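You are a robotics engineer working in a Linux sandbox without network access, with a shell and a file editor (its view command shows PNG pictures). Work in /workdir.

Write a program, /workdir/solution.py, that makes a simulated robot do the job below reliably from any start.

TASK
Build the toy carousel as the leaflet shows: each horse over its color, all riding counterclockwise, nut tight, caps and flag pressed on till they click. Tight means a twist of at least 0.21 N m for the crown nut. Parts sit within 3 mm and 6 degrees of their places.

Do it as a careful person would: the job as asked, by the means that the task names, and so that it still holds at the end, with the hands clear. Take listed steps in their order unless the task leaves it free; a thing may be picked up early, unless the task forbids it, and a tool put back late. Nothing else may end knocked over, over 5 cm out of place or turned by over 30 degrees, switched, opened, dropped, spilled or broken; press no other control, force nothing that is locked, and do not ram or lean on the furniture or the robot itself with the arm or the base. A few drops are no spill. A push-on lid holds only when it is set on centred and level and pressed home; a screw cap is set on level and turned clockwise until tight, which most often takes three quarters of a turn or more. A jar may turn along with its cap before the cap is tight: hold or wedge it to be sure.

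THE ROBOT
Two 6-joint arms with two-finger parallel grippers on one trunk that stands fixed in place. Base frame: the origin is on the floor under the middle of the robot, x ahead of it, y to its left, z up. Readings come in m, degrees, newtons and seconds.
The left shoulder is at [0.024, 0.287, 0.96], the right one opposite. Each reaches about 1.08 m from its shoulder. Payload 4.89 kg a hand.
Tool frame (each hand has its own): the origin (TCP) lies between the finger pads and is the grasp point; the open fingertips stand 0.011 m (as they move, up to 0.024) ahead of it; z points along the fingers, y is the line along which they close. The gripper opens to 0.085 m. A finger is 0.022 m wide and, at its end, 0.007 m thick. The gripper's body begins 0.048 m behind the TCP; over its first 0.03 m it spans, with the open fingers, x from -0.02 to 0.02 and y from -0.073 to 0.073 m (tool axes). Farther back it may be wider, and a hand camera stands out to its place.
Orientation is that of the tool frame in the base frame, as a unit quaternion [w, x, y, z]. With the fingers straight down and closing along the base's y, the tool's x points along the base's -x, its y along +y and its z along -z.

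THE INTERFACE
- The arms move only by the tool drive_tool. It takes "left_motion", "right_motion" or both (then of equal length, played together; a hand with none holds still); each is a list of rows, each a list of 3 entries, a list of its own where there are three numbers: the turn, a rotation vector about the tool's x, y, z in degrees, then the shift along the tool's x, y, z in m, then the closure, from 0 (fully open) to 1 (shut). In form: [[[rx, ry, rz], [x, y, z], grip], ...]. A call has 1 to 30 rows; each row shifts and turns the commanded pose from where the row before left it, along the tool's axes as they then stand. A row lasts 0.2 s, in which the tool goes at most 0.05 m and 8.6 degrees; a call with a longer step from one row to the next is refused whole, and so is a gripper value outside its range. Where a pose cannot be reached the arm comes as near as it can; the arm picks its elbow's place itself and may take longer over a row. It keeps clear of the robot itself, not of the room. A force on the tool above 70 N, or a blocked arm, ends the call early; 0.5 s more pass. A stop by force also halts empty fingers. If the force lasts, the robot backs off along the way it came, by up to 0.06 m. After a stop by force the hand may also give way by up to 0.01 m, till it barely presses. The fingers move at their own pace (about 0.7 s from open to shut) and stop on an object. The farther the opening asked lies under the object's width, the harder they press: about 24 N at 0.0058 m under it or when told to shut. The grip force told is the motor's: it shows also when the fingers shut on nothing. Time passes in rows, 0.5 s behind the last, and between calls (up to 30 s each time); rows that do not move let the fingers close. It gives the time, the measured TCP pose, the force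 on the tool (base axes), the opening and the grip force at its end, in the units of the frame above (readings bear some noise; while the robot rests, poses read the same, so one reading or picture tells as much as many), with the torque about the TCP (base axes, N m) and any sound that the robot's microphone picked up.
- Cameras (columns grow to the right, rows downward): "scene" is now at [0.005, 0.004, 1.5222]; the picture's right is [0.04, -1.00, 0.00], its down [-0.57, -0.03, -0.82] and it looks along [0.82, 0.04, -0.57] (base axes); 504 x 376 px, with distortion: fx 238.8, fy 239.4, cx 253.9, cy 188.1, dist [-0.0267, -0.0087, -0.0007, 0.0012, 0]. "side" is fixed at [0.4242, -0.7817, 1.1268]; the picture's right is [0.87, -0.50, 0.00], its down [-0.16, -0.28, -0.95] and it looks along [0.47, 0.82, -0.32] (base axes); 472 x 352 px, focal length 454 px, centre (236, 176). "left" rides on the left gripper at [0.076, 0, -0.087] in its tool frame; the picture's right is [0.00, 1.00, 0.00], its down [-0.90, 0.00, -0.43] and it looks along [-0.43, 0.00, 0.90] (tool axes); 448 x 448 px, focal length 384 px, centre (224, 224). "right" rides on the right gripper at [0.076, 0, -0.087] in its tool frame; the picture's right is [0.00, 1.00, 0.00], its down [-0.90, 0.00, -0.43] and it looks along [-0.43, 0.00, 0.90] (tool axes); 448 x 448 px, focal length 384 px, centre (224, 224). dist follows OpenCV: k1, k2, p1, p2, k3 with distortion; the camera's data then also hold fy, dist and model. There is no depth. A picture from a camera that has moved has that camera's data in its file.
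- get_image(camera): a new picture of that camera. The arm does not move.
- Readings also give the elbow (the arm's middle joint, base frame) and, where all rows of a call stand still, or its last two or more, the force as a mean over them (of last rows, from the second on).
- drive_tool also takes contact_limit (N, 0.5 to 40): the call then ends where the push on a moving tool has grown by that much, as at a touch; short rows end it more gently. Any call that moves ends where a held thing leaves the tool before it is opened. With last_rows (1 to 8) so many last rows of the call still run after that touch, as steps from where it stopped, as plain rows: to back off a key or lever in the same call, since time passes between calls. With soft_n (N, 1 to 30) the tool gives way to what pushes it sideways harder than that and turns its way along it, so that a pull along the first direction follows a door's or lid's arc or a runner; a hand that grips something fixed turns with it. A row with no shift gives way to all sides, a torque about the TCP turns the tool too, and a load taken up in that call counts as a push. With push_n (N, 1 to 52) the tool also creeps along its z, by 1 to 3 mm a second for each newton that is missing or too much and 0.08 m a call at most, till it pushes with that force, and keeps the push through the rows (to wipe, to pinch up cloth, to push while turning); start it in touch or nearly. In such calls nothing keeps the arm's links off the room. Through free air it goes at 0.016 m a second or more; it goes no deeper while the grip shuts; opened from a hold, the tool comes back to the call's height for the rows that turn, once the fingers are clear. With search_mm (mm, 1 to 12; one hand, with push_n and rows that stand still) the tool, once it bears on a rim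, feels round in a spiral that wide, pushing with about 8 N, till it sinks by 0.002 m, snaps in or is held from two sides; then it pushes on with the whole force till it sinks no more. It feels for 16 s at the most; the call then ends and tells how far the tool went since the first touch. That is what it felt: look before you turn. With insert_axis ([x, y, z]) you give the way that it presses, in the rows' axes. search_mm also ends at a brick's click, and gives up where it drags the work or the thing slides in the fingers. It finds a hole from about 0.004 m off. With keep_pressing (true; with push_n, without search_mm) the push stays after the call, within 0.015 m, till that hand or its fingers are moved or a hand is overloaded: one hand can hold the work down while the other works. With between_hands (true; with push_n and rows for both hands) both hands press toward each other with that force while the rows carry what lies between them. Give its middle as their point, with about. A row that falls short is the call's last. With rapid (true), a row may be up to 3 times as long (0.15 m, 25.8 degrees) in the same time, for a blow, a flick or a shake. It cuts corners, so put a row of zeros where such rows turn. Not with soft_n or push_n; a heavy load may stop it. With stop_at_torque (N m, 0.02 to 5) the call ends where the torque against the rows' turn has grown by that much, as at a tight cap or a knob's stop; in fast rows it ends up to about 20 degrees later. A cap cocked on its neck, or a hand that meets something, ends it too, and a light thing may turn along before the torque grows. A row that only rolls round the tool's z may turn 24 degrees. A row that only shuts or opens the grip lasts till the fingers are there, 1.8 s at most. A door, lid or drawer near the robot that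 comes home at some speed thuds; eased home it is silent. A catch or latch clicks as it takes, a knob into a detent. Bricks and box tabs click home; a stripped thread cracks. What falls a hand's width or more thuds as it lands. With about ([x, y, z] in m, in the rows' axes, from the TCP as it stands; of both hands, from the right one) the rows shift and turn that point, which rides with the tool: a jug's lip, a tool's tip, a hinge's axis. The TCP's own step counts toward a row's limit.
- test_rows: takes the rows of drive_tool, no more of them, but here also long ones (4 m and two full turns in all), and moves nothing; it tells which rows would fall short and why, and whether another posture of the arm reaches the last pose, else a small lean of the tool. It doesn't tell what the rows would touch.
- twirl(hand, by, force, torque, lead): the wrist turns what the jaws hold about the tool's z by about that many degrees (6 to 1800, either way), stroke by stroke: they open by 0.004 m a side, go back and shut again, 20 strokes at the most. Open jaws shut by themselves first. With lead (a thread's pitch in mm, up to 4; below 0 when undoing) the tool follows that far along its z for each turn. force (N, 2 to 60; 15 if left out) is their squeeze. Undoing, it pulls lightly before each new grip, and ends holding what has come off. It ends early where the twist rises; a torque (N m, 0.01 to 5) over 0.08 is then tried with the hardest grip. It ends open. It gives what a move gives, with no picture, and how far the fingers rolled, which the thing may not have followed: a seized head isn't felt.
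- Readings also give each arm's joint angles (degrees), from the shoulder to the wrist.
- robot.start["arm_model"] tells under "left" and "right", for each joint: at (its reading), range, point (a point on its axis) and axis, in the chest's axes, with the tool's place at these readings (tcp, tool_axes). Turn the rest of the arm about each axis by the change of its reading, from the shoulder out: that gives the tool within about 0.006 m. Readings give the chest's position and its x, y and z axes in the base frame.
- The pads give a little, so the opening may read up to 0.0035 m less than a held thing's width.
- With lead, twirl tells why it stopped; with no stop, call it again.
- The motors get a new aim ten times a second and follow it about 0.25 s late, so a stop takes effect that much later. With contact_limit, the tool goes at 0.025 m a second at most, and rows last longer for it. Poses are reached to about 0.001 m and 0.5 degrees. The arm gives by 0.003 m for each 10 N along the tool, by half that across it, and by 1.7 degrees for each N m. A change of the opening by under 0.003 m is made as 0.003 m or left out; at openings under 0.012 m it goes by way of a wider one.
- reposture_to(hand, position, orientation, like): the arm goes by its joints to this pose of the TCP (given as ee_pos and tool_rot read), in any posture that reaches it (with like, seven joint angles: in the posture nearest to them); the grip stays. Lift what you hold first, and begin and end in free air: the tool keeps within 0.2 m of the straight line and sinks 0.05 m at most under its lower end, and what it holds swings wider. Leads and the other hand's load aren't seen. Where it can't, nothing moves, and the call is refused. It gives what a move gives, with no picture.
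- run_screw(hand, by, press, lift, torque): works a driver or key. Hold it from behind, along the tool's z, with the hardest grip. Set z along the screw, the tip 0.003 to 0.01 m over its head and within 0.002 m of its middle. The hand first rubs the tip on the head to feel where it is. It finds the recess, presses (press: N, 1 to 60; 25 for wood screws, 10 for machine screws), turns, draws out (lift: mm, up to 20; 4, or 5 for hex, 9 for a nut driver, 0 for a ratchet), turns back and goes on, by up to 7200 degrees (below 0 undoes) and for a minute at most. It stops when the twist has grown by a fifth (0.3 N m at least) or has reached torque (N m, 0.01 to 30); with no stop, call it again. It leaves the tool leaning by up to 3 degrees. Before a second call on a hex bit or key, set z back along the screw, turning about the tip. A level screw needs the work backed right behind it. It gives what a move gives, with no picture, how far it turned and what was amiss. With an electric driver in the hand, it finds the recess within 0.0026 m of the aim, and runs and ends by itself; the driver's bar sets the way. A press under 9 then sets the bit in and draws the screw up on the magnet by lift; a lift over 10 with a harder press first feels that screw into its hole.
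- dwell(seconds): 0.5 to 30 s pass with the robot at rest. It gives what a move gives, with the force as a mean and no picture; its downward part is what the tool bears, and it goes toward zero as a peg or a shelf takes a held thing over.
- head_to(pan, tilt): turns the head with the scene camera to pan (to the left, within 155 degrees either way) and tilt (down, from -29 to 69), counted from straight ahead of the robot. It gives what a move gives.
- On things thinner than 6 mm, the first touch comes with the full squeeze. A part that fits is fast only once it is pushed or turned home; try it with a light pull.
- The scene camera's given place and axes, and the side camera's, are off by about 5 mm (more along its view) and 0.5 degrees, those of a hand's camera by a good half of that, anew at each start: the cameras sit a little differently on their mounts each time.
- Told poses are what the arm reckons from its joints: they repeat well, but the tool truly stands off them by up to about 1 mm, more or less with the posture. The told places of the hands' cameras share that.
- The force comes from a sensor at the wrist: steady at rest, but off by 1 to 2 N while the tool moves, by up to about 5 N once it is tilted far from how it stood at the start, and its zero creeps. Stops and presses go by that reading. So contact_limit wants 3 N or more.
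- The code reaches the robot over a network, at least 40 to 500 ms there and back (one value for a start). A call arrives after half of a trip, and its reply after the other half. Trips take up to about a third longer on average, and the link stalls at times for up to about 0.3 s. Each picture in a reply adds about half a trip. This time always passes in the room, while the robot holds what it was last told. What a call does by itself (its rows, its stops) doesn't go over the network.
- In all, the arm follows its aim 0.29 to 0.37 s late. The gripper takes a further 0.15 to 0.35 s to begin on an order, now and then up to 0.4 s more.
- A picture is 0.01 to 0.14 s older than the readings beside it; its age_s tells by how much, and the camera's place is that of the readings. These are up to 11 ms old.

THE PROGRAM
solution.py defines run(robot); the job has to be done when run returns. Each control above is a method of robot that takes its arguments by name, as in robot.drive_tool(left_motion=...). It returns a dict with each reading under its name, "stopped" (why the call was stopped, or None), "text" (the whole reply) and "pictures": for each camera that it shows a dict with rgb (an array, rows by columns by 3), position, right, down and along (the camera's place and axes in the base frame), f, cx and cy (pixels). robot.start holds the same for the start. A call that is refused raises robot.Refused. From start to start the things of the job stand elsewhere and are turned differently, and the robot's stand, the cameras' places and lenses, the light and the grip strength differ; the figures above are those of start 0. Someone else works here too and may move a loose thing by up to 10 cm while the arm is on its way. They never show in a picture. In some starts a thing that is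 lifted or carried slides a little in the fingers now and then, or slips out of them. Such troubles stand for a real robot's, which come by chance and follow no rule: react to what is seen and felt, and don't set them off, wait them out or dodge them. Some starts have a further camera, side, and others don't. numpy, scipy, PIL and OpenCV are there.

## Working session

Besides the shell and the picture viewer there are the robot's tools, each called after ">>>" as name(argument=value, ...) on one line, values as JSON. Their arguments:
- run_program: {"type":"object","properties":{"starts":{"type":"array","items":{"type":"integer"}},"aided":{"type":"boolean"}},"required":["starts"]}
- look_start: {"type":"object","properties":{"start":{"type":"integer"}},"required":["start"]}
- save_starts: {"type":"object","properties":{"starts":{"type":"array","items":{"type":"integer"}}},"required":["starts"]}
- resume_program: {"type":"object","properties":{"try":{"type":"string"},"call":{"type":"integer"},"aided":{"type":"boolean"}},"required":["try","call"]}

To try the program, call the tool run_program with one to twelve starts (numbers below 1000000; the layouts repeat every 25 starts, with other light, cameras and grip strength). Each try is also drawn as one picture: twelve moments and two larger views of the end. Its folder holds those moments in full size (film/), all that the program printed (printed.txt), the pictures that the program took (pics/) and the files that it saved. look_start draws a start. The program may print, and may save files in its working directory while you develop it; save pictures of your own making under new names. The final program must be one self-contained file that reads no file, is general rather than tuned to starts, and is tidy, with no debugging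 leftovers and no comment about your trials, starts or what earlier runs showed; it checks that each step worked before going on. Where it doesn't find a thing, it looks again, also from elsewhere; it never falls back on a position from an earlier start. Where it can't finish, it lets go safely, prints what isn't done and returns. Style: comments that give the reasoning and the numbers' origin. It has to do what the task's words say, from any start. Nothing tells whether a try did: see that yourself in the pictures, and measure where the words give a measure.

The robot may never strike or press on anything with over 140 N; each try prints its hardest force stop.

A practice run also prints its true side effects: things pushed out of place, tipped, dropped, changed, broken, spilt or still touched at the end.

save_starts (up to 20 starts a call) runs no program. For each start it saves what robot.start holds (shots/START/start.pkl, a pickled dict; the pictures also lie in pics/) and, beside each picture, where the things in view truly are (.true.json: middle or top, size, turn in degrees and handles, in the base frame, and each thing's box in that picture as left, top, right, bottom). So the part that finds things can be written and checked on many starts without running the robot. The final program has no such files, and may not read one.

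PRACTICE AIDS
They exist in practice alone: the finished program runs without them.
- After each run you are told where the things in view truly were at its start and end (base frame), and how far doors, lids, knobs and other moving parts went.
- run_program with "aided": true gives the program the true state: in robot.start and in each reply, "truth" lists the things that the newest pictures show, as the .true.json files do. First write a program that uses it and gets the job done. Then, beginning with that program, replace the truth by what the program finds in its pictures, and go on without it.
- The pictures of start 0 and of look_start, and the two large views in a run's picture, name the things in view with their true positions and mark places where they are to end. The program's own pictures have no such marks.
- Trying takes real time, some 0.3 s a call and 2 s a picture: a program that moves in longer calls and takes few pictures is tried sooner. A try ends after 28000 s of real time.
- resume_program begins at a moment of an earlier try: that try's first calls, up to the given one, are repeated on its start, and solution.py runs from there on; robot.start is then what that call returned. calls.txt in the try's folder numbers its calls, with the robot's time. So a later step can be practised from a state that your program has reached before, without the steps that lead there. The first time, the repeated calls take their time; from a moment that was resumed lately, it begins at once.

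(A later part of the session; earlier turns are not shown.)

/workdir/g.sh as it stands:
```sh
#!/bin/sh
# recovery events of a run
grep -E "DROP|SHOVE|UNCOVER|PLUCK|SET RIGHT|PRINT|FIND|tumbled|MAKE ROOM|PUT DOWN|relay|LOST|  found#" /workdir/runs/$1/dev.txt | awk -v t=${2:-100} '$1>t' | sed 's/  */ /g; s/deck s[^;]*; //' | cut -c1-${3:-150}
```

>>> run_program(starts=[49,50,51,52,53,54,55,56,57,58], aided=true)

```text
start 49: the program ran to its end; ended at 1152 s after 472 calls; force stops 0; side effects: none; picture: runs/020_start49/film.png
truly, at the start (base frame, m): carousel deck middle [0.812, 0.1, 0.843], turned -90.0 degrees; center column middle [0.648, -0.039, 0.792], turned -166.0 degrees; horse pole middle [0.92, -0.101, 0.799], turned 179.0 degrees; carousel horse middle [0.765, -0.103, 0.772], turned -87.0 degrees; horse pole middle [0.919, -0.149, 0.799], turned 179.0 degrees; carousel horse middle [0.843, -0.081, 0.772], turned -83.0 degrees; horse pole middle [0.918, -0.197, 0.799], turned 179.0 degrees; carousel horse middle [0.728, -0.182, 0.772], turned 89.0 degrees; horse pole middle [0.918, -0.245, 0.799], turned 179.0 degrees; carousel horse middle [0.802, -0.317, 0.772], turned -94.0 degrees; horse pole middle [0.917, -0.293, 0.799], turned 179.0 degrees; carousel horse middle [0.83, -0.203, 0.772], turned 97.0 degrees; striped canopy middle [0.803, 0.349, 0.768], turned 92.0 degrees; pole cap middle [0.803, -0.04, 0.748], turned -143.0 degrees; pole cap middle [0.672, 0.058, 0.748], turned 81.0 degrees; pole cap middle [0.763, -0.266, 0.748], turned 25.0 degrees
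truly, at the end (base frame, m): carousel deck middle [0.812, 0.1, 0.843], turned -90.0 degrees; center column middle [0.812, 0.099, 0.822], turned -136.0 degrees; carousel horse middle [0.74, 0.1, 0.816], turned -90.0 degrees; horse pole middle [0.74, 0.1, 0.804], turned -141.0 degrees; carousel horse middle [0.79, 0.031, 0.816], turned -17.0 degrees; carousel horse middle [0.871, 0.058, 0.816], turned 54.0 degrees; horse pole middle [0.79, 0.031, 0.804], turned -157.0 degrees; carousel horse middle [0.789, 0.168, 0.816], turned -161.0 degrees; striped canopy middle [0.812, 0.1, 0.892], turned 73.0 degrees; crown nut middle [0.812, 0.1, 0.926], turned -45.0 degrees; carousel flag middle [0.812, 0.092, 0.958], turned -90.0 degrees

start 50: the program ran to its end; ended at 1222 s after 489 calls; force stops 0; side effects: none; picture: runs/020_start50/film.png
truly, at the start (base frame, m): carousel deck middle [0.801, 0.078, 0.843], turned -92.0 degrees; center column middle [0.646, 0.474, 0.792], turned -134.0 degrees; horse pole middle [0.914, -0.098, 0.799], turned -175.0 degrees; carousel horse middle [0.68, -0.13, 0.772], turned -66.0 degrees; horse pole middle [0.918, -0.146, 0.799], turned -175.0 degrees; carousel horse middle [0.732, -0.097, 0.772], turned -91.0 degrees; horse pole middle [0.922, -0.194, 0.799], turned -175.0 degrees; carousel horse middle [0.636, -0.227, 0.772], turned 95.0 degrees; horse pole middle [0.926, -0.241, 0.799], turned -175.0 degrees; carousel horse middle [0.806, -0.315, 0.772], turned -94.0 degrees; horse pole middle [0.93, -0.289, 0.799], turned -175.0 degrees; carousel horse middle [0.851, -0.123, 0.772], turned 117.0 degrees; striped canopy middle [0.877, 0.377, 0.768], turned 86.0 degrees; pole cap middle [0.733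, -0.265, 0.748], turned -81.0 degrees; pole cap middle [1.055, -0.149, 0.748], turned 108.0 degrees; pole cap middle [0.746, -0.224, 0.748], turned -113.0 degrees
truly, at the end (base frame, m): carousel deck middle [0.801, 0.077, 0.843], turned -92.0 degrees; center column middle [0.8, 0.078, 0.822], turned -174.0 degrees; carousel horse middle [0.73, 0.08, 0.816], turned -92.0 degrees; carousel horse middle [0.776, 0.009, 0.816], turned -20.0 degrees; carousel horse middle [0.858, 0.033, 0.816], turned 51.0 degrees; horse pole middle [0.777, 0.01, 0.804], turned -160.0 degrees; horse pole middle [0.729, 0.08, 0.804], turned -153.0 degrees; carousel horse middle [0.781, 0.146, 0.817], turned -163.0 degrees; striped canopy middle [0.801, 0.078, 0.892], turned 64.0 degrees; crown nut middle [0.801, 0.077, 0.926], turned 73.0 degrees; carousel flag middle [0.801, 0.069, 0.958], turned -92.0 degrees

start 51: the program ran to its end; ended at 1217 s after 442 calls; force stops 0; side effects: none; picture: runs/020_start51/film.png
truly, at the start (base frame, m): carousel deck middle [0.785, 0.063, 0.843], turned 97.0 degrees; center column middle [0.626, 0.147, 0.792], turned 76.0 degrees; horse pole middle [0.938, -0.178, 0.799], turned 170.0 degrees; carousel horse middle [0.703, -0.122, 0.772], turned -104.0 degrees; horse pole middle [0.93, -0.225, 0.799], turned 170.0 degrees; carousel horse middle [0.949, -0.081, 0.772], turned -89.0 degrees; horse pole middle [0.921, -0.273, 0.799], turned 170.0 degrees; carousel horse middle [0.76, -0.214, 0.772], turned 67.0 degrees; horse pole middle [0.913, -0.32, 0.799], turned 170.0 degrees; carousel horse middle [0.842, -0.35, 0.772], turned -75.0 degrees; horse pole middle [0.905, -0.367, 0.799], turned 170.0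 degrees; carousel horse middle [0.854, -0.204, 0.772], turned 86.0 degrees; striped canopy middle [0.858, 0.371, 0.768], turned -88.0 degrees; pole cap middle [0.751, -0.107, 0.748], turned 102.0 degrees; pole cap middle [0.808, -0.28, 0.748], turned 58.0 degrees; pole cap middle [0.737, -0.281, 0.748], turned -159.0 degrees
truly, at the end (base frame, m): carousel deck middle [0.783, 0.063, 0.843], turned 97.0 degrees; center column middle [0.783, 0.063, 0.822], turned 77.0 degrees; horse pole middle [0.72, 0.097, 0.804], turned -159.0 degrees; carousel horse middle [0.855, 0.073, 0.816], turned 97.0 degrees; carousel horse middle [0.797, 0.134, 0.816], turned 169.0 degrees; horse pole middle [0.797, 0.134, 0.804], turned -141.0 degrees; carousel horse middle [0.72, 0.098, 0.816], turned -118.0 degrees; carousel horse middle [0.731, 0.013, 0.816], turned -46.0 degrees; striped canopy middle [0.783, 0.063, 0.892], turned -111.0 degrees; crown nut middle [0.783, 0.063, 0.926], turned -61.0 degrees; carousel flag middle [0.782, 0.071, 0.958], turned 97.0 degrees

start 52: the program ran to its end; ended at 1128 s after 463 calls; force stops 0; side effects: none; picture: runs/020_start52/film.png
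truly, at the start (base frame, m): carousel deck middle [0.848, 0.044, 0.843], turned 0.0 degrees; center column middle [0.651, 0.036, 0.792], turned 39.0 degrees; horse pole middle [0.928, -0.14, 0.799], turned 179.0 degrees; carousel horse middle [0.704, -0.144, 0.772], turned -106.0 degrees; horse pole middle [0.927, -0.188, 0.799], turned 179.0 degrees; carousel horse middle [0.808, -0.132, 0.772], turned -96.0 degrees; horse pole middle [0.926, -0.236, 0.799], turned 179.0 degrees; carousel horse middle [0.738, -0.263, 0.772], turned 76.0 degrees; horse pole middle [0.925, -0.284, 0.799], turned 179.0 degrees; carousel horse middle [0.803, -0.35, 0.772], turned -81.0 degrees; horse pole middle [0.924, -0.332, 0.799], turned 179.0 degrees; carousel horse middle [0.864, -0.293, 0.772], turned 69.0 degrees; striped canopy middle [0.827, 0.373, 0.768], turned 115.0 degrees; pole cap middle [0.652, -0.055, 0.748], turned -124.0 degrees; pole cap middle [0.636, -0.338, 0.748], turned -84.0 degrees; pole cap middle [0.989, -0.095, 0.748], turned 178.0 degrees
truly, at the end (base frame, m): carousel deck middle [0.847, 0.045, 0.843], turned 1.0 degrees; center column middle [0.847, 0.045, 0.822], turned 34.0 degrees; carousel horse middle [0.849, -0.026, 0.816], turned 0.0 degrees; horse pole middle [0.779, 0.022, 0.804], turned -153.0 degrees; carousel horse middle [0.916, 0.025, 0.816], turned 72.0 degrees; horse pole middle [0.848, -0.027, 0.804], turned -150.0 degrees; carousel horse middle [0.804, 0.103, 0.816], turned -144.0 degrees; horse pole middle [0.916, 0.024, 0.804], turned -169.0 degrees; carousel horse middle [0.779, 0.021, 0.816], turned -72.0 degrees; striped canopy middle [0.847, 0.045, 0.892], turned 85.0 degrees; crown nut middle [0.847, 0.045, 0.926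], turned 24.0 degrees; carousel flag middle [0.856, 0.045, 0.958], turned 2.0 degrees

start 53: the program ran to its end; ended at 1281 s after 509 calls; force stops 0; side effects: none; picture: runs/020_start53/film.png
truly, at the start (base frame, m): carousel deck middle [0.807, 0.089, 0.843], turned -76.0 degrees; center column middle [0.693, 0.315, 0.792], turned -60.0 degrees; horse pole middle [0.937, -0.101, 0.799], turned 168.0 degrees; carousel horse middle [0.633, -0.065, 0.772], turned -65.0 degrees; horse pole middle [0.927, -0.148, 0.799], turned 168.0 degrees; carousel horse middle [0.745, -0.098, 0.772], turned -62.0 degrees; horse pole middle [0.916, -0.195, 0.799], turned 168.0 degrees; carousel horse middle [0.778, -0.188, 0.772], turned 130.0 degrees; horse pole middle [0.906, -0.241, 0.799], turned 168.0 degrees; carousel horse middle [0.823, -0.304, 0.772], turned -101.0 degrees; horse pole middle [0.896, -0.288, 0.799], turned 168.0 degrees; carousel horse middle [0.838, -0.201, 0.772], turned 93.0 degrees; striped canopy middle [0.856, 0.355, 0.768], turned -175.0 degrees; pole cap middle [0.596, 0.014, 0.748], turned -162.0 degrees; pole cap middle [0.665, -0.281, 0.748], turned 1.0 degrees; pole cap middle [0.604, 0.075, 0.748], turned 20.0 degrees
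truly, at the end (base frame, m): carousel deck middle [0.806, 0.09, 0.843], turned -76.0 degrees; center column middle [0.805, 0.091, 0.822], turned -70.0 degrees; horse pole middle [0.736, 0.073, 0.804], turned -146.0 degrees; carousel horse middle [0.736, 0.073, 0.816], turned -76.0 degrees; carousel horse middle [0.801, 0.019, 0.816], turned -5.0 degrees; horse pole middle [0.801, 0.018, 0.804], turned -176.0 degrees; carousel horse middle [0.873, 0.064, 0.816], turned 68.0 degrees; carousel horse middle [0.851, 0.145, 0.816], turned 140.0 degrees; horse pole middle [0.873, 0.064, 0.804], turned -172.0 degrees; carousel horse middle [0.767, 0.151, 0.816], turned -148.0 degrees; striped canopy middle [0.805, 0.091, 0.892], turned 169.0 degrees; pole cap middle [0.801, 0.018, 0.857], turned -97.0 degrees; crown nut middle [0.806, 0.09, 0.926], turned 51.0 degrees; carousel flag middle [0.808, 0.082, 0.958], turned -76.0 degrees
Trouble: the fingers missed the cap

start 54: the program ran to its end; ended at 1774 s after 624 calls; force stops 0; side effects: none; picture: runs/020_start54/film.png
truly, at the start (base frame, m): carousel deck middle [0.843, -0.028, 0.843], turned -110.0 degrees; center column middle [0.672, 0.182, 0.792], turned -110.0 degrees; horse pole middle [0.892, -0.226, 0.799], turned -178.0 degrees; carousel horse middle [0.759, -0.3, 0.772], turned -110.0 degrees; horse pole middle [0.894, -0.273, 0.799], turned -178.0 degrees; carousel horse middle [0.82, -0.234, 0.772], turned -60.0 degrees; horse pole middle [0.895, -0.321, 0.799], turned -178.0 degrees; carousel horse middle [0.683, -0.303, 0.772], turned 132.0 degrees; horse pole middle [0.897, -0.369, 0.799], turned -178.0 degrees; carousel horse middle [0.814, -0.479, 0.772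], turned -82.0 degrees; horse pole middle [0.899, -0.417, 0.799], turned -178.0 degrees; carousel horse middle [0.957, -0.25, 0.772], turned 78.0 degrees; striped canopy middle [0.852, 0.266, 0.768], turned 158.0 degrees; pole cap middle [0.743, -0.391, 0.748], turned -71.0 degrees; pole cap middle [0.674, -0.384, 0.748], turned 112.0 degrees; pole cap middle [0.68, -0.204, 0.748], turned 75.0 degrees
truly, at the end (base frame, m): carousel deck middle [0.843, -0.028, 0.843], turned -110.0 degrees; center column middle [0.842, -0.029, 0.822], turned -111.0 degrees; carousel horse middle [0.774, -0.005, 0.816], turned -110.0 degrees; horse pole middle [0.884, -0.087, 0.804], turned -163.0 degrees; carousel horse middle [0.799, -0.086, 0.816], turned -37.0 degrees; carousel horse middle [0.884, -0.088, 0.816], turned 34.0 degrees; horse pole middle [0.799, -0.086, 0.804], turned -147.0 degrees; striped canopy middle [0.843, -0.029, 0.892], turned 132.0 degrees; crown nut middle [0.843, -0.028, 0.926], turned -164.0 degrees; carousel flag middle [0.84, -0.036, 0.958], turned -109.0 degrees
Trouble: the pink horse slipped out of the fingers
Trouble: the green horse slipped out of the fingers
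Trouble: the green horse slipped out of the fingers
Trouble: the green horse slipped out of the fingers

start 55: the program ran to its end; ended at 1228 s after 440 calls; force stops 0; side effects: none; picture: runs/020_start55/film.png
truly, at the start (base frame, m): carousel deck middle [0.824, -0.011, 0.843], turned 4.0 degrees; center column middle [0.645, 0.341, 0.792], turned 3.0 degrees; horse pole middle [0.957, -0.212, 0.799], turned -179.0 degrees; carousel horse middle [0.789, -0.236, 0.772], turned -109.0 degrees; horse pole middle [0.957, -0.26, 0.799], turned -179.0 degrees; carousel horse middle [0.904, -0.214, 0.772], turned -97.0 degrees; horse pole middle [0.958, -0.308, 0.799], turned -179.0 degrees; carousel horse middle [0.693, -0.231, 0.772], turned 112.0 degrees; horse pole middle [0.959, -0.356, 0.799], turned -179.0 degrees; carousel horse middle [0.722, -0.357, 0.772], turned -58.0 degrees; horse pole middle [0.96, -0.404, 0.799], turned -179.0 degrees; carousel horse middle [0.825, -0.342, 0.772], turned 74.0 degrees; striped canopy middle [0.835, 0.32, 0.768], turned -3.0 degrees; pole cap middle [0.67, -0.447, 0.748], turned -132.0 degrees; pole cap middle [0.677, -0.109, 0.748], turned 85.0 degrees; pole cap middle [0.65, -0.348, 0.748], turned -110.0 degrees
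truly, at the end (base frame, m): carousel deck middle [0.823, -0.011, 0.843], turned 4.0 degrees; center column middle [0.823, -0.011, 0.822], turned -24.0 degrees; carousel horse middle [0.829, -0.083, 0.816], turned 4.0 degrees; carousel horse middle [0.894, -0.028, 0.816], turned 76.0 degrees; horse pole middle [0.828, -0.083, 0.804], turned -145.0 degrees; carousel horse middle [0.777, 0.043, 0.816], turned -140.0 degrees; horse pole middle [0.757, -0.038, 0.804], turned -148.0 degrees; carousel horse middle [0.757, -0.038, 0.816], turned -68.0 degrees; striped canopy middle [0.823, -0.01, 0.892], turned -29.0 degrees; crown nut middle [0.823, -0.011, 0.926], turned 149.0 degrees; carousel flag middle [0.832, -0.01, 0.958], turned 4.0 degrees

start 56: the program ran to its end; ended at 1137 s after 476 calls; force stops 0; side effects: none; picture: runs/020_start56/film.png
truly, at the start (base frame, m): carousel deck middle [0.834, -0.021, 0.843], turned -86.0 degrees; center column middle [0.665, 0.029, 0.792], turned -111.0 degrees; horse pole middle [0.911, -0.211, 0.799], turned 175.0 degrees; carousel horse middle [0.759, -0.239, 0.772], turned -125.0 degrees; horse pole middle [0.906, -0.258, 0.799], turned 175.0 degrees; carousel horse middle [0.835, -0.208, 0.772], turned -85.0 degrees; horse pole middle [0.902, -0.306, 0.799], turned 175.0 degrees; carousel horse middle [0.629, -0.267, 0.772], turned 95.0 degrees; horse pole middle [0.897, -0.354, 0.799], turned 175.0 degrees; carousel horse middle [0.817, -0.419, 0.772], turned -116.0 degrees; horse pole middle [0.893, -0.402, 0.799], turned 175.0 degrees; carousel horse middle [0.831, -0.324, 0.772], turned 97.0 degrees; striped canopy middle [0.848, 0.259, 0.768], turned -97.0 degrees; pole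 cap middle [0.685, -0.345, 0.748], turned 129.0 degrees; pole cap middle [0.625, -0.181, 0.748], turned -87.0 degrees; pole cap middle [1.102, -0.221, 0.748], turned -130.0 degrees
truly, at the end (base frame, m): carousel deck middle [0.832, -0.021, 0.843], turned -86.0 degrees; center column middle [0.832, -0.021, 0.822], turned -116.0 degrees; horse pole middle [0.76, -0.026, 0.804], turned -168.0 degrees; carousel horse middle [0.76, -0.026, 0.816], turned -86.0 degrees; horse pole middle [0.806, 0.046, 0.804], turned -130.0 degrees; carousel horse middle [0.815, -0.091, 0.816], turned -14.0 degrees; carousel horse middle [0.894, -0.056, 0.817], turned 58.0 degrees; carousel horse middle [0.888, 0.025, 0.816], turned 130.0 degrees; carousel horse middle [0.805, 0.047, 0.816], turned -158.0 degrees; striped canopy middle [0.832, -0.021, 0.892], turned -127.0 degrees; pole cap middle [0.805, 0.046, 0.857], turned 127.0 degrees; pole cap middle [0.76, -0.026, 0.857], turned -82.0 degrees; crown nut middle [0.832, -0.021, 0.926], turned -71.0 degrees; carousel flag middle [0.833, -0.029, 0.958], turned -85.0 degrees
Trouble: the fingers missed the canopy

start 57: the program crashed; ended at 324 s after 150 calls; force stops 0; side effects: none; picture: runs/020_start57/film.png
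truly, at the start (base frame, m): carousel deck middle [0.85, 0.014, 0.843], turned -78.0 degrees; center column middle [0.716, 0.188, 0.792], turned 111.0 degrees; horse pole middle [0.91, -0.206, 0.799], turned -150.0 degrees; carousel horse middle [0.705, -0.254, 0.772], turned -95.0 degrees; horse pole middle [0.934, -0.247, 0.799], turned -150.0 degrees; carousel horse middle [0.821, -0.196, 0.772], turned -64.0 degrees; horse pole middle [0.957, -0.289, 0.799], turned -150.0 degrees; carousel horse middle [0.761, -0.397, 0.772], turned 126.0 degrees; horse pole middle [0.981, -0.331, 0.799], turned -150.0 degrees; carousel horse middle [0.854, -0.415, 0.772], turned -85.0 degrees; horse pole middle [1.005, -0.373, 0.799], turned -150.0 degrees; carousel horse middle [0.77, -0.273, 0.772], turned 88.0 degrees; striped canopy middle [0.791, 0.36, 0.768], turned 166.0 degrees; pole cap middle [0.638, -0.345, 0.748], turned 79.0 degrees; pole cap middle [0.689, -0.184, 0.748], turned -67.0 degrees; pole cap middle [0.962, -0.439, 0.748], turned 41.0 degrees
truly, at the end (base frame, m): carousel deck middle [0.872, 0.092, 0.843], turned -78.0 degrees; center column middle [0.871, 0.092, 0.822], turned 103.0 degrees; horse pole middle [0.938, 0.063, 0.804], turned -94.0 degrees; carousel horse middle [0.705, -0.254, 0.772], turned -95.0 degrees; horse pole middle [0.865, 0.021, 0.804], turned -115.0 degrees; carousel horse middle [0.821, -0.196, 0.772], turned -64.0 degrees; horse pole middle [0.836, 0.154, 0.804], turned -132.0 degrees; carousel horse middle [0.761, -0.397, 0.772], turned 126.0 degrees; horse pole middle [0.801, 0.077, 0.804], turned -108.0 degrees; carousel horse middle [0.854, -0.415, 0.772], turned -85.0 degrees; horse pole middle [1.005, -0.373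, 0.799], turned -150.0 degrees; carousel horse middle [0.77, -0.273, 0.772], turned 88.0 degrees; striped canopy middle [0.791, 0.36, 0.768], turned 166.0 degrees; pole cap middle [0.638, -0.345, 0.748], turned 79.0 degrees; pole cap middle [0.689, -0.184, 0.748], turned -67.0 degrees; pole cap middle [0.962, -0.439, 0.748], turned 41.0 degrees
Trouble: the column slipped out of the fingers
Traceback (most recent call last):
  File "solution.py", line 2389, in run
    _G['robot'] = r = _Robot(robot); _run(r); LOG('END cpu %.0f' % _time.process_time())
                                     ~~~~^^^
  File "solution.py", line 2316, in run
    job.build()
    ~~~~~~~~~^^
  File "solution.py", line 1806, in build
    if self.advance():
       ~~~~~~~~~~~~^^
  File "solution.py", line 1823, in advance
    if not self.mount_next(kind):
           ~~~~~~~~~~~~~~~^^^^^^
  File "solution.py", line 1960, in mount_next
    move, disc = self.choose(kind, loose)
                 ~~~~~~~~~~~^^^^^^^^^^^^^
  File "solution.py", line 2333, in g
    if after: after(self, r, _time.process_time() - t, *a, **k)
              ~~~~~^^^^^^^^^^^^^^^^^^^^^^^^^^^^^^^^^^^^^^^^^^^^
  File "solution.py", line 2370, in <lambda>
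    _wrap(Job, 'choose', after=lambda s, r, dt, k, l: LOG('PLAN', r[0].part.name, r[1], r[0].arm.name, 'cost %.1f' % r[0].cost, 'relay' * r[0].is_relay, 'tilt %.0f/%.0f' % (180 - lean(r[0].part.pose @ inv(r[0].grasp)), 180 - lean(r[0].to @ inv(r[0].grasp))), '%.1fs' % dt))
                                                                  ^^^^^^^^^
AttributeError: 'NoneType' object has no attribute 'part'

start 58: the program ran to its end; ended at 1252 s after 472 calls; force stops 0; side effects: none; picture: runs/020_start58/film.png
truly, at the start (base frame, m): carousel deck middle [0.814, 0.079, 0.843], turned 84.0 degrees; center column middle [0.629, 0.143, 0.792], turned 96.0 degrees; horse pole middle [0.895, -0.137, 0.799], turned -178.0 degrees; carousel horse middle [0.638, -0.1, 0.772], turned -113.0 degrees; horse pole middle [0.896, -0.185, 0.799], turned -178.0 degrees; carousel horse middle [0.777, -0.136, 0.772], turned -68.0 degrees; horse pole middle [0.898, -0.233, 0.799], turned -178.0 degrees; carousel horse middle [0.656, -0.254, 0.772], turned 66.0 degrees; horse pole middle [0.899, -0.281, 0.799], turned -178.0 degrees; carousel horse middle [0.729, -0.284, 0.772], turned -80.0 degrees; horse pole middle [0.901, -0.329, 0.799], turned -178.0 degrees; carousel horse middle [0.833, -0.248, 0.772], turned 111.0 degrees; striped canopy middle [0.871, 0.356, 0.768], turned 168.0 degrees; pole cap middle [0.606, -0.356, 0.748], turned 19.0 degrees; pole cap middle [0.932, -0.088, 0.748], turned -163.0 degrees; pole cap middle [0.713, -0.186, 0.748], turned -90.0 degrees
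truly, at the end (base frame, m): carousel deck middle [0.814, 0.08, 0.843], turned 84.0 degrees; center column middle [0.813, 0.08, 0.822], turned 89.0 degrees; horse pole middle [0.752, 0.043, 0.804], turned -171.0 degrees; carousel horse middle [0.885, 0.073, 0.816], turned 84.0 degrees; carousel horse middle [0.842, 0.146, 0.817], turned 154.0 degrees; horse pole middle [0.829, 0.009, 0.804], turned -138.0 degrees; carousel horse middle [0.759, 0.127, 0.816], turned -132.0 degrees; carousel horse middle [0.751, 0.043, 0.816], turned -57.0 degrees; carousel horse middle [0.829, 0.01, 0.816], turned 12.0 degrees; striped canopy middle [0.813, 0.079, 0.892], turned 146.0 degrees; pole cap middle [0.752, 0.043, 0.857], turned 27.0 degrees; crown nut middle [0.814, 0.08, 0.926], turned 47.0 degrees; carousel flag middle [0.814, 0.088, 0.958], turned 84.0 degrees
Trouble: the carousel is not where it was
```

```bash
cd /workdir; sed -i "s/after=lambda s, r, dt, k, l: LOG('PLAN', r\[0\].part.name/after=lambda s, r, dt, k, l: LOG('PLAN none', k, '%.0fs' % dt) if r[0] is None else LOG('PLAN', r[0].part.name/" dev/hook.py; (cd tmp; OMP_NUM_THREADS=1 python chk.py 020 | cut -c1-230); for s in 53 54 56 57 58; do echo == $s; ./g.sh 020_start$s 99 170 | head -34; done
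```

```text
020_start49 BAD nut:0/1 flag:0/1 col 1/-1/t0 | pol 1/-0/t0 | hor 1/-1/t0 y1 | cap 1/-0/t0 | can 0/0/t0 
020_start50 ok  col 1/-1/t0 | pol 1/-0/t1 | hor 1/-1/t1 y1 | cap 2/1/t1 | can 1/0/t0 | nut 0/0/t0 | fla 0/0/t0 y0 
020_start51 BAD cap:4/5 flag:0/1 col 0/-1/t0 | pol 1/-0/t0 | hor 1/-1/t0 y1 | cap 1/-0/t0 | can 0/0/t0 | nut 0/0/t0 
020_start52 BAD cap:3/5 col 0/-1/t0 | pol 1/-0/t0 | hor 1/-1/t0 y-1 | cap 1/-0/t0 | can 0/0/t0 | nut 0/0/t0 | fla 1/0/t0 y1 
020_start53 ok  col 1/-1/t0 | pol 1/-0/t0 | hor 1/-1/t0 y-1 | cap 1/-0/t0 | can 1/0/t0 | nut 0/0/t0 | fla 0/0/t0 y0 ['Trouble: the fingers missed the cap']
020_start54 BAD cap:3/5 col 1/-1/t0 | pol 2/-0/t0 | hor 2/-1/t0 y2 | cap 2/-0/t0 | can 1/0/t0 | nut 0/0/t0 | fla 0/0/t0 y1 ['Trouble: the pink horse slipped out of the fingers', 'Trouble: the green horse slipped out of the fingers
020_start55 BAD cap:3/5 col 0/-1/t0 | pol 1/-0/t2 | hor 1/-1/t2 y0 | cap 1/-0/t0 | can 1/0/t0 | nut 0/0/t0 | fla 1/0/t0 y0 
020_start56 BAD horse cap:3/5 col 0/-1/t0 | pol 1/-0/t2 | hor 3/-1/t2 y0 | cap 1/-0/t0 | can 0/0/t0 | nut 0/0/t0 | fla 0/0/t0 y1 ['Trouble: the fingers missed the canopy']
020_start57 BAD pole:4/5 horse:0/5 cap:0/5 canopy:0/1 nut:0/1 flag:0/1 col 1/-1/t0 | pol 1/-0/t0 ['Trouble: the column slipped out of the fingers', 'Traceback (most recent call last):', '  File "<frozen runpy>", line 203, in _run_
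020_start58 BAD nut:0/1 flag:0/1 col 1/-1/t0 | pol 1/-0/t1 | hor 1/-1/t1 y3 | cap 2/1/t1 | can 1/0/t0 ['Trouble: the carousel is not where it was']
== 53
 521.5 PLAN green horse green right cost 6.3 relay tilt 0/0 8.2s
 546.9 PUT DOWN green horse [670.5 -40.1 740. ]
 761.0 PRINT Trouble: the fingers missed the cap
 761.0 FIND cap
 787.0 found#73 cap [ 745.3 -147. 739.3] lean 0 E[ 80.3 134. -0.5] t0
 904.2 SET RIGHT green horse
1190.6 PLAN flag None left cost 12.0 relay tilt 52/37 4.4s
1209.5 PUT DOWN flag [653.8 -5.3 742.6]
== 54
 448.2 PRINT Trouble: the pink horse slipped out of the fingers
 452.7 FIND pink horse
 479.1 found#50 pink horse [771.8 -0.9 830.3] lean 22 E[-0.3 0.3 -0.6] t22 y-0
 479.1 PLAN green horse green right cost 6.2 relay tilt 0/0 9.1s
 522.3 PUT DOWN green horse [659.8 -90.5 739.1]
 524.9 PRINT Trouble: the green horse slipped out of the fingers
 529.4 FIND green horse
 554.3 found#55 green horse [ 827.6 -443. 747.6] lean 90 E[ 0.2 -0.1 -0.5] t90 y0
 554.3 PLAN green horse green right cost 18.9 relay tilt 0/0 6.5s
 596.9 PUT DOWN green horse [630.8 -75.4 747.1]
 610.8 FIND green horse
 635.1 found#61 green horse [631.8 -74.9 747.3] lean 90 E[-0.1 0.1 -0.7] t90 y1
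 635.1 PLAN green horse green right cost 16.8 relay tilt 53/38 6.4s
 678.0 PUT DOWN green horse [660.2 -89.6 739.1]
 684.4 PRINT Trouble: the green horse slipped out of the fingers
 688.6 FIND green horse
 713.3 found#66 green horse [659.5 -84.7 747.3] lean 90 E[-0. -0.3 -0.9] t90 y0
 713.3 PLAN green horse green right cost 17.1 relay tilt 53/38 5.7s
 755.7 PUT DOWN green horse [660.3 -89.6 739.1]
 762.0 PRINT Trouble: the green horse slipped out of the fingers
 766.6 FIND green horse
 791.7 found#71 green horse [673.3 -87.6 747.4] lean 90 E[-0.3 0.1 -0.7] t90 y0
 791.7 PLAN green horse green right cost 17.2 relay tilt 45/45 5.9s
 833.6 PUT DOWN green horse [660.2 -89.5 739.8]
 900.1 PLAN white horse white right cost 6.5 relay tilt 8/8 7.1s
 927.3 PUT DOWN white horse [659.9 -90.5 739.8]
 988.1 PLAN pink horse pink right cost 7.7 relay tilt 28/8 6.9s
1014.6 PUT DOWN pink horse [660.5 -89.9 739.8]
1337.4 SET RIGHT yellow horse
1657.5 PLAN flag None left cost 29.0 relay tilt 40/52 20.6s
1697.8 PUT DOWN flag [655.8 127. 741.5]
== 56
 442.8 PLAN green horse green right cost 6.2 relay tilt 0/0 8.9s
 463.8 PUT DOWN green horse [650.5 0. 739.4]
 734.1 PRINT Trouble: the fingers missed the canopy
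 734.1 FIND canopy
 750.8 found#80 canopy [773.3 278.7 740.6] lean 0 E[-0.7 -0.3 0.3] t0
1040.9 PLAN flag None left cost 12.8 relay tilt 52/37 4.9s
1063.0 PUT DOWN flag [654.4 -5.9 742.1]
== 57
 113.3 PRINT Trouble: the column slipped out of the fingers
 117.5 FIND column
 134.0 found#26 column [721.2 180.2 740.8] lean 0 E[ 0.2 -1.8 1.3] t0
== 58
 407.7 look#45 r c175 0.8s white horse s0.91 h1.00 n370 d[-0. 1.1 -1.2] l0.0 E[0.1 1.1 0.1] t0 y0
 420.6 PRINT Trouble: the carousel is not where it was
 420.6 PUT DOWN white horse [659.5 -70.2 739.4]
 435.2 FIND deck
 446.6 found#48 deck [813.3 79.2 740.7] lean 0 E[-0.7 -0.8 0.7] t0 y0
 446.6 FIND white horse
 475.8 found#52 white horse [658.8 -69.8 739.4] lean 0 E[-0.7 0.4 0.1] t0 y-0
1165.2 PLAN flag None left cost 12.0 relay tilt 52/38 4.2s
1183.5 PUT DOWN flag [658. -7.9 743.3]
```

```bash
cd /workdir; w(){ awk -v a=$2 -v b=$3 '$1>=a && $1<=b' runs/$1/dev.txt | sed 's/  */ /g' | cut -c1-${4:-260}; }; echo 53; w 020_start53 735 762; echo 56; w 020_start56 715 735; echo 58; w 020_start58 405 421 330; echo 54; w 020_start54 425 449;  w 020_start54 505 525; w 020_start54 665 685; echo 57; w 020_start57 130 330 200 | grep -v down
```

```text
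53
 753.0 look#69 l c327 0.1s cap s1.00 h1.00 n54 d[-0.1 -1. 0.7] l0.0 E[50.9 53.4 0.2] t0
 761.0 PRINT Trouble: the fingers missed the cap
 761.0 FIND cap
56
 721.5 look#75 l c350 0.3s deck s1.00 h0.92 n189 d[0.3 0.5 1.7] l0.0 E[0.1 0. 0.9] t0 y-1
 725.9 look#76 l c353 0.1s canopy s1.00 h0.83 n132 d[-0.5 -0.2 0. ] l0.0 E[ 0. -0.5 0.3] t0
 734.1 PRINT Trouble: the fingers missed the canopy
 734.1 FIND canopy
58
 407.7 look#45 r c175 0.8s deck s0.45 h0.97 n93 d[ 0. 0. -1.2] l0.0 E[-0.4 -0.5 -0.7] t0 y0 LOST ; white horse s0.91 h1.00 n370 d[-0. 1.1 -1.2] l0.0 E[0.1 1.1 0.1] t0 y0
 414.8 picked w16.0
 420.6 look#46 r c180 0.7s *white horse s0.87 h0.80 n316 d[ 0.5 0.1 -0.2] l0.5 E[-0. 0.5 -1. ] t0 y-0
 420.6 PRINT Trouble: the carousel is not where it was
 420.6 PUT DOWN white horse [659.5 -70.2 739.4]
54
 426.1 look#45 r c182 0.5s deck s1.00 h0.61 n71 d[ 0.1 0.6 -0.3] l0.0 E[-0.5 0.5 -1. ] t0 y0 ; pink horse s0.99 h1.00 n202 d[0.2 0.8 0. ] l0.0 E[ 0.3 0.7 -0.3] t0 y-0
 433.1 picked w15.9
 437.6 look#46 r c187 1.0s *pink horse s0.35 h1.00 n137 d[0. 0. 0.] l0.4 E[ 1.3 4. 18.8] t15 y0 ; deck s0.96 h0.38 n88 d[-0.2 -0.4 0.5] l0.0 E[-0.7 0.1 -0.6] t0 y0 ; pole@pink s0.49 h1.00 n73 d[-0.3 -0.7 0.5] l0.6 E[-0.6 -0.1 -0.3] t0
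 443.6 down4 touch h 63.2 xy-entry [ 0.5 -1.3] xy-seat [-0.1 -1.9] F [-0.1 -0.2 1.5]
 448.2 PRINT Trouble: the pink horse slipped out of the fingers
 515.4 look#51 r c207 0.2s green horse s0.95 h1.00 n356 d[-0.1 -0.8 0. ] l0.0 E[-0.4 -0.2 -0.3] t0 y-0
 520.6 down5 free h -53.9 xy-entry [ 39.5 -468.6] xy-seat [ 38.8 -469.1] F [-0.8 -0.4 0.2]
 522.3 picked w15.9
 522.3 PUT DOWN green horse [659.8 -90.5 739.1]
 524.9 | 211 drive_tool stopped in row 8 (right hand): the held thing left the tool; the commanded pose is now the measured one
 524.9 PRINT Trouble: the green horse slipped out of the fingers
 670.3 look#62 r c248 0.4s deck s0.00 h0.00 n0 d[0. 0. 0.] l0.0 E[-0.9 -0.2 -1.1] t0 y0 ; green horse s0.92 h0.92 n258 d[-0.1 -0.2 0. ] l90.1 E[-0.3 -0.1 -0.7] t90 y1
 675.7 down5 free h -21.3 xy-entry [-140.6 -69.9] xy-seat [-141.2 -70.5] F [ 1. -0.6 -0.2]
 678.0 picked w62.1
 678.0 PUT DOWN green horse [660.2 -89.6 739.1]
 684.4 PRINT Trouble: the green horse slipped out of the fingers
57
 134.0 found#26 column [721.2 180.2 740.8] lean 0 E[ 0.2 -1.8 1.3] t0
 134.0 PLAN column None left cost 1.3 tilt 22/22 0.3s
 145.1 look#27 l c74 0.4s deck s0.98 h0.99 n281 d[ 0.1 0.1 -0.1] l0.3 E[-0.4 -1.6 0.8] t0 y0 ; column s0.92 h1.00 n290 d[-0.1 -0. 0. ] l0.0 E[ 0.1 -1.8 1.3] t0
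 152.1 picked w37.6
 156.2 look#28 l c79 0.4s *column s0.79 h0.99 n332 d[-0.2 -0.8 0.1] l0.1 E[-0. -1.8 0.5] t0 ; deck s0.96 h0.52 n202 d[0.2 0. 0. ] l0.3 E[-0.1 -1.6 0.8] t0 y-0
 170.7 wiggle h 145.9 F [-1.2 1.5 -2.4]
 191.5 look#29 l c89 0.4s deck s0.97 h0.59 n205 d[0.4 0.2 0.1] l0.3 E[ 0.3 -1.3 0.9] t0 y0 ; column s0.90 h1.00 n311 d[-1.1 1. 0.1] l0.0 E[ 0.3 -1. 1.4] t0
 191.5 PLAN pole yellow right cost 3.1 tilt 30/30 1.2s
 205.2 look#30 r c93 0.2s pole s0.99 h0.99 n116 d[-0. -0.5 -2.6] l0.4 E[ 0. -0.8 -1.5] t0
 211.4 picked w7.9
 214.8 look#31 r c98 0.2s deck s1.00 h0.38 n122 d[ 0.4 0.7 -0.2] l0.3 E[ 0.7 -0.6 -1.8] t0 y0
 228.6 look#32 r c105 0.3s deck s0.99 h0.35 n109 d[-0.1 -0.2 -0.1] l0.3 E[ 0.6 -0.8 -1.9] t0 y0 ; pole@yellow s0.98 h1.00 n95 d[-0.8 -0.3 -0.1] l0.7 E[ 0.7 -0.6 -2. ] t0
 228.6 PLAN pole blue right cost 0.3 tilt 8/7 2.6s
 237.6 look#33 r c109 0.2s pole s0.98 h1.00 n105 d[-0.1 -1.1 -0. ] l0.4 E[-0.3 -1.1 -1.5] t0
 243.6 picked w7.9
 246.9 look#34 r c114 0.2s deck s1.00 h0.78 n189 d[-0.6 -0.3 0.1] l0.3 E[-0. -1.1 -1.8] t0 y0
 258.9 look#35 r c120 0.3s deck s1.00 h0.78 n190 d[-0.1 0.2 0.3] l0.3 E[-0.1 -0.9 -1.5] t0 y0 ; pole@blue s0.84 h1.00 n91 d[0.1 0.4 0.3] l0.5 E[ 0.8 -0.2 -1.5] t0
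 258.9 PLAN pole white right cost 1.8 tilt 23/22 1.7s
 266.8 look#36 r c124 0.2s pole s0.95 h0.99 n117 d[-0.2 -1.2 -0. ] l0.5 E[-0.6 -0.9 -1.5] t0
 272.8 picked w7.9
 278.8 look#37 r c129 0.2s deck s1.00 h0.47 n139 d[ 0.6 -0.1 -0.2] l0.3 E[ 0.4 -0.9 -1.7] t0 y0
 291.1 look#38 r c135 0.3s deck s1.00 h0.45 n129 d[ 0.1 -0. -0.1] l0.3 E[ 0.5 -0.9 -1.8] t0 y0 ; pole@white s0.96 h1.00 n115 d[-0.5 -0.4 -0.1] l0.9 E[-0.5 -1.1 -1.2] t0
 291.1 PLAN pole pink right cost 0.6 tilt 8/7 1.2s
 299.9 look#39 r c139 0.2s pole s0.98 h0.99 n103 d[-0.1 -1.1 -0. ] l0.5 E[ 0.2 -0.5 -1.5] t0
 306.2 picked w7.9
 311.1 look#40 r c144 0.3s deck s1.00 h0.94 n204 d[-0.6 0. 0.3] l0.3 E[-0.1 -0.9 -1.5] t0 y0
 323.5 look#41 r c150 0.4s deck s0.99 h0.91 n191 d[ 0.2 -0.2 0. ] l0.3 E[ 0.2 -1.1 -1.5] t0 y0 ; pole@pink s0.90 h1.00 n109 d[ 0. -0.4 0. ] l0.7 E[ 0.5 -1.5 -1. ] t0
```

```bash
cd /workdir; ls; wc -l src/*; cat dev.sh build.sh; ls runs | tail -20
```

```text
build.sh
dev
dev.sh
f.sh
g.sh
pics
runs
shots
solution.py
src
src_v0
src_v1
src_v2
src_v3
src_v4
src_v5
start0
tmp
   113 src/a_geom.py
   292 src/b_shapes.py
   211 src/c_arm.py
   409 src/d_sight.py
   411 src/e_plan.py
   329 src/f_look.py
   554 src/g_job.py
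  2319 total
#!/bin/sh
cd /workdir; ./build.sh src/[a-y]_*.py dev/hook.py "$@"
#!/bin/sh
# usage: build.sh files... -> solution.py
cd /workdir; cat "$@" > solution.py; python -m pyflakes solution.py 2>/dev/null; python -c "import ast;ast.parse(open('solution.py').read())"; wc -l solution.py
017_start40
017_start41
017_start42
018_start43
018_start44
018_start45
018_start46
018_start47
018_start48
019_start47
020_start49
020_start50
020_start51
020_start52
020_start53
020_start54
020_start55
020_start56
020_start57
020_start58
```

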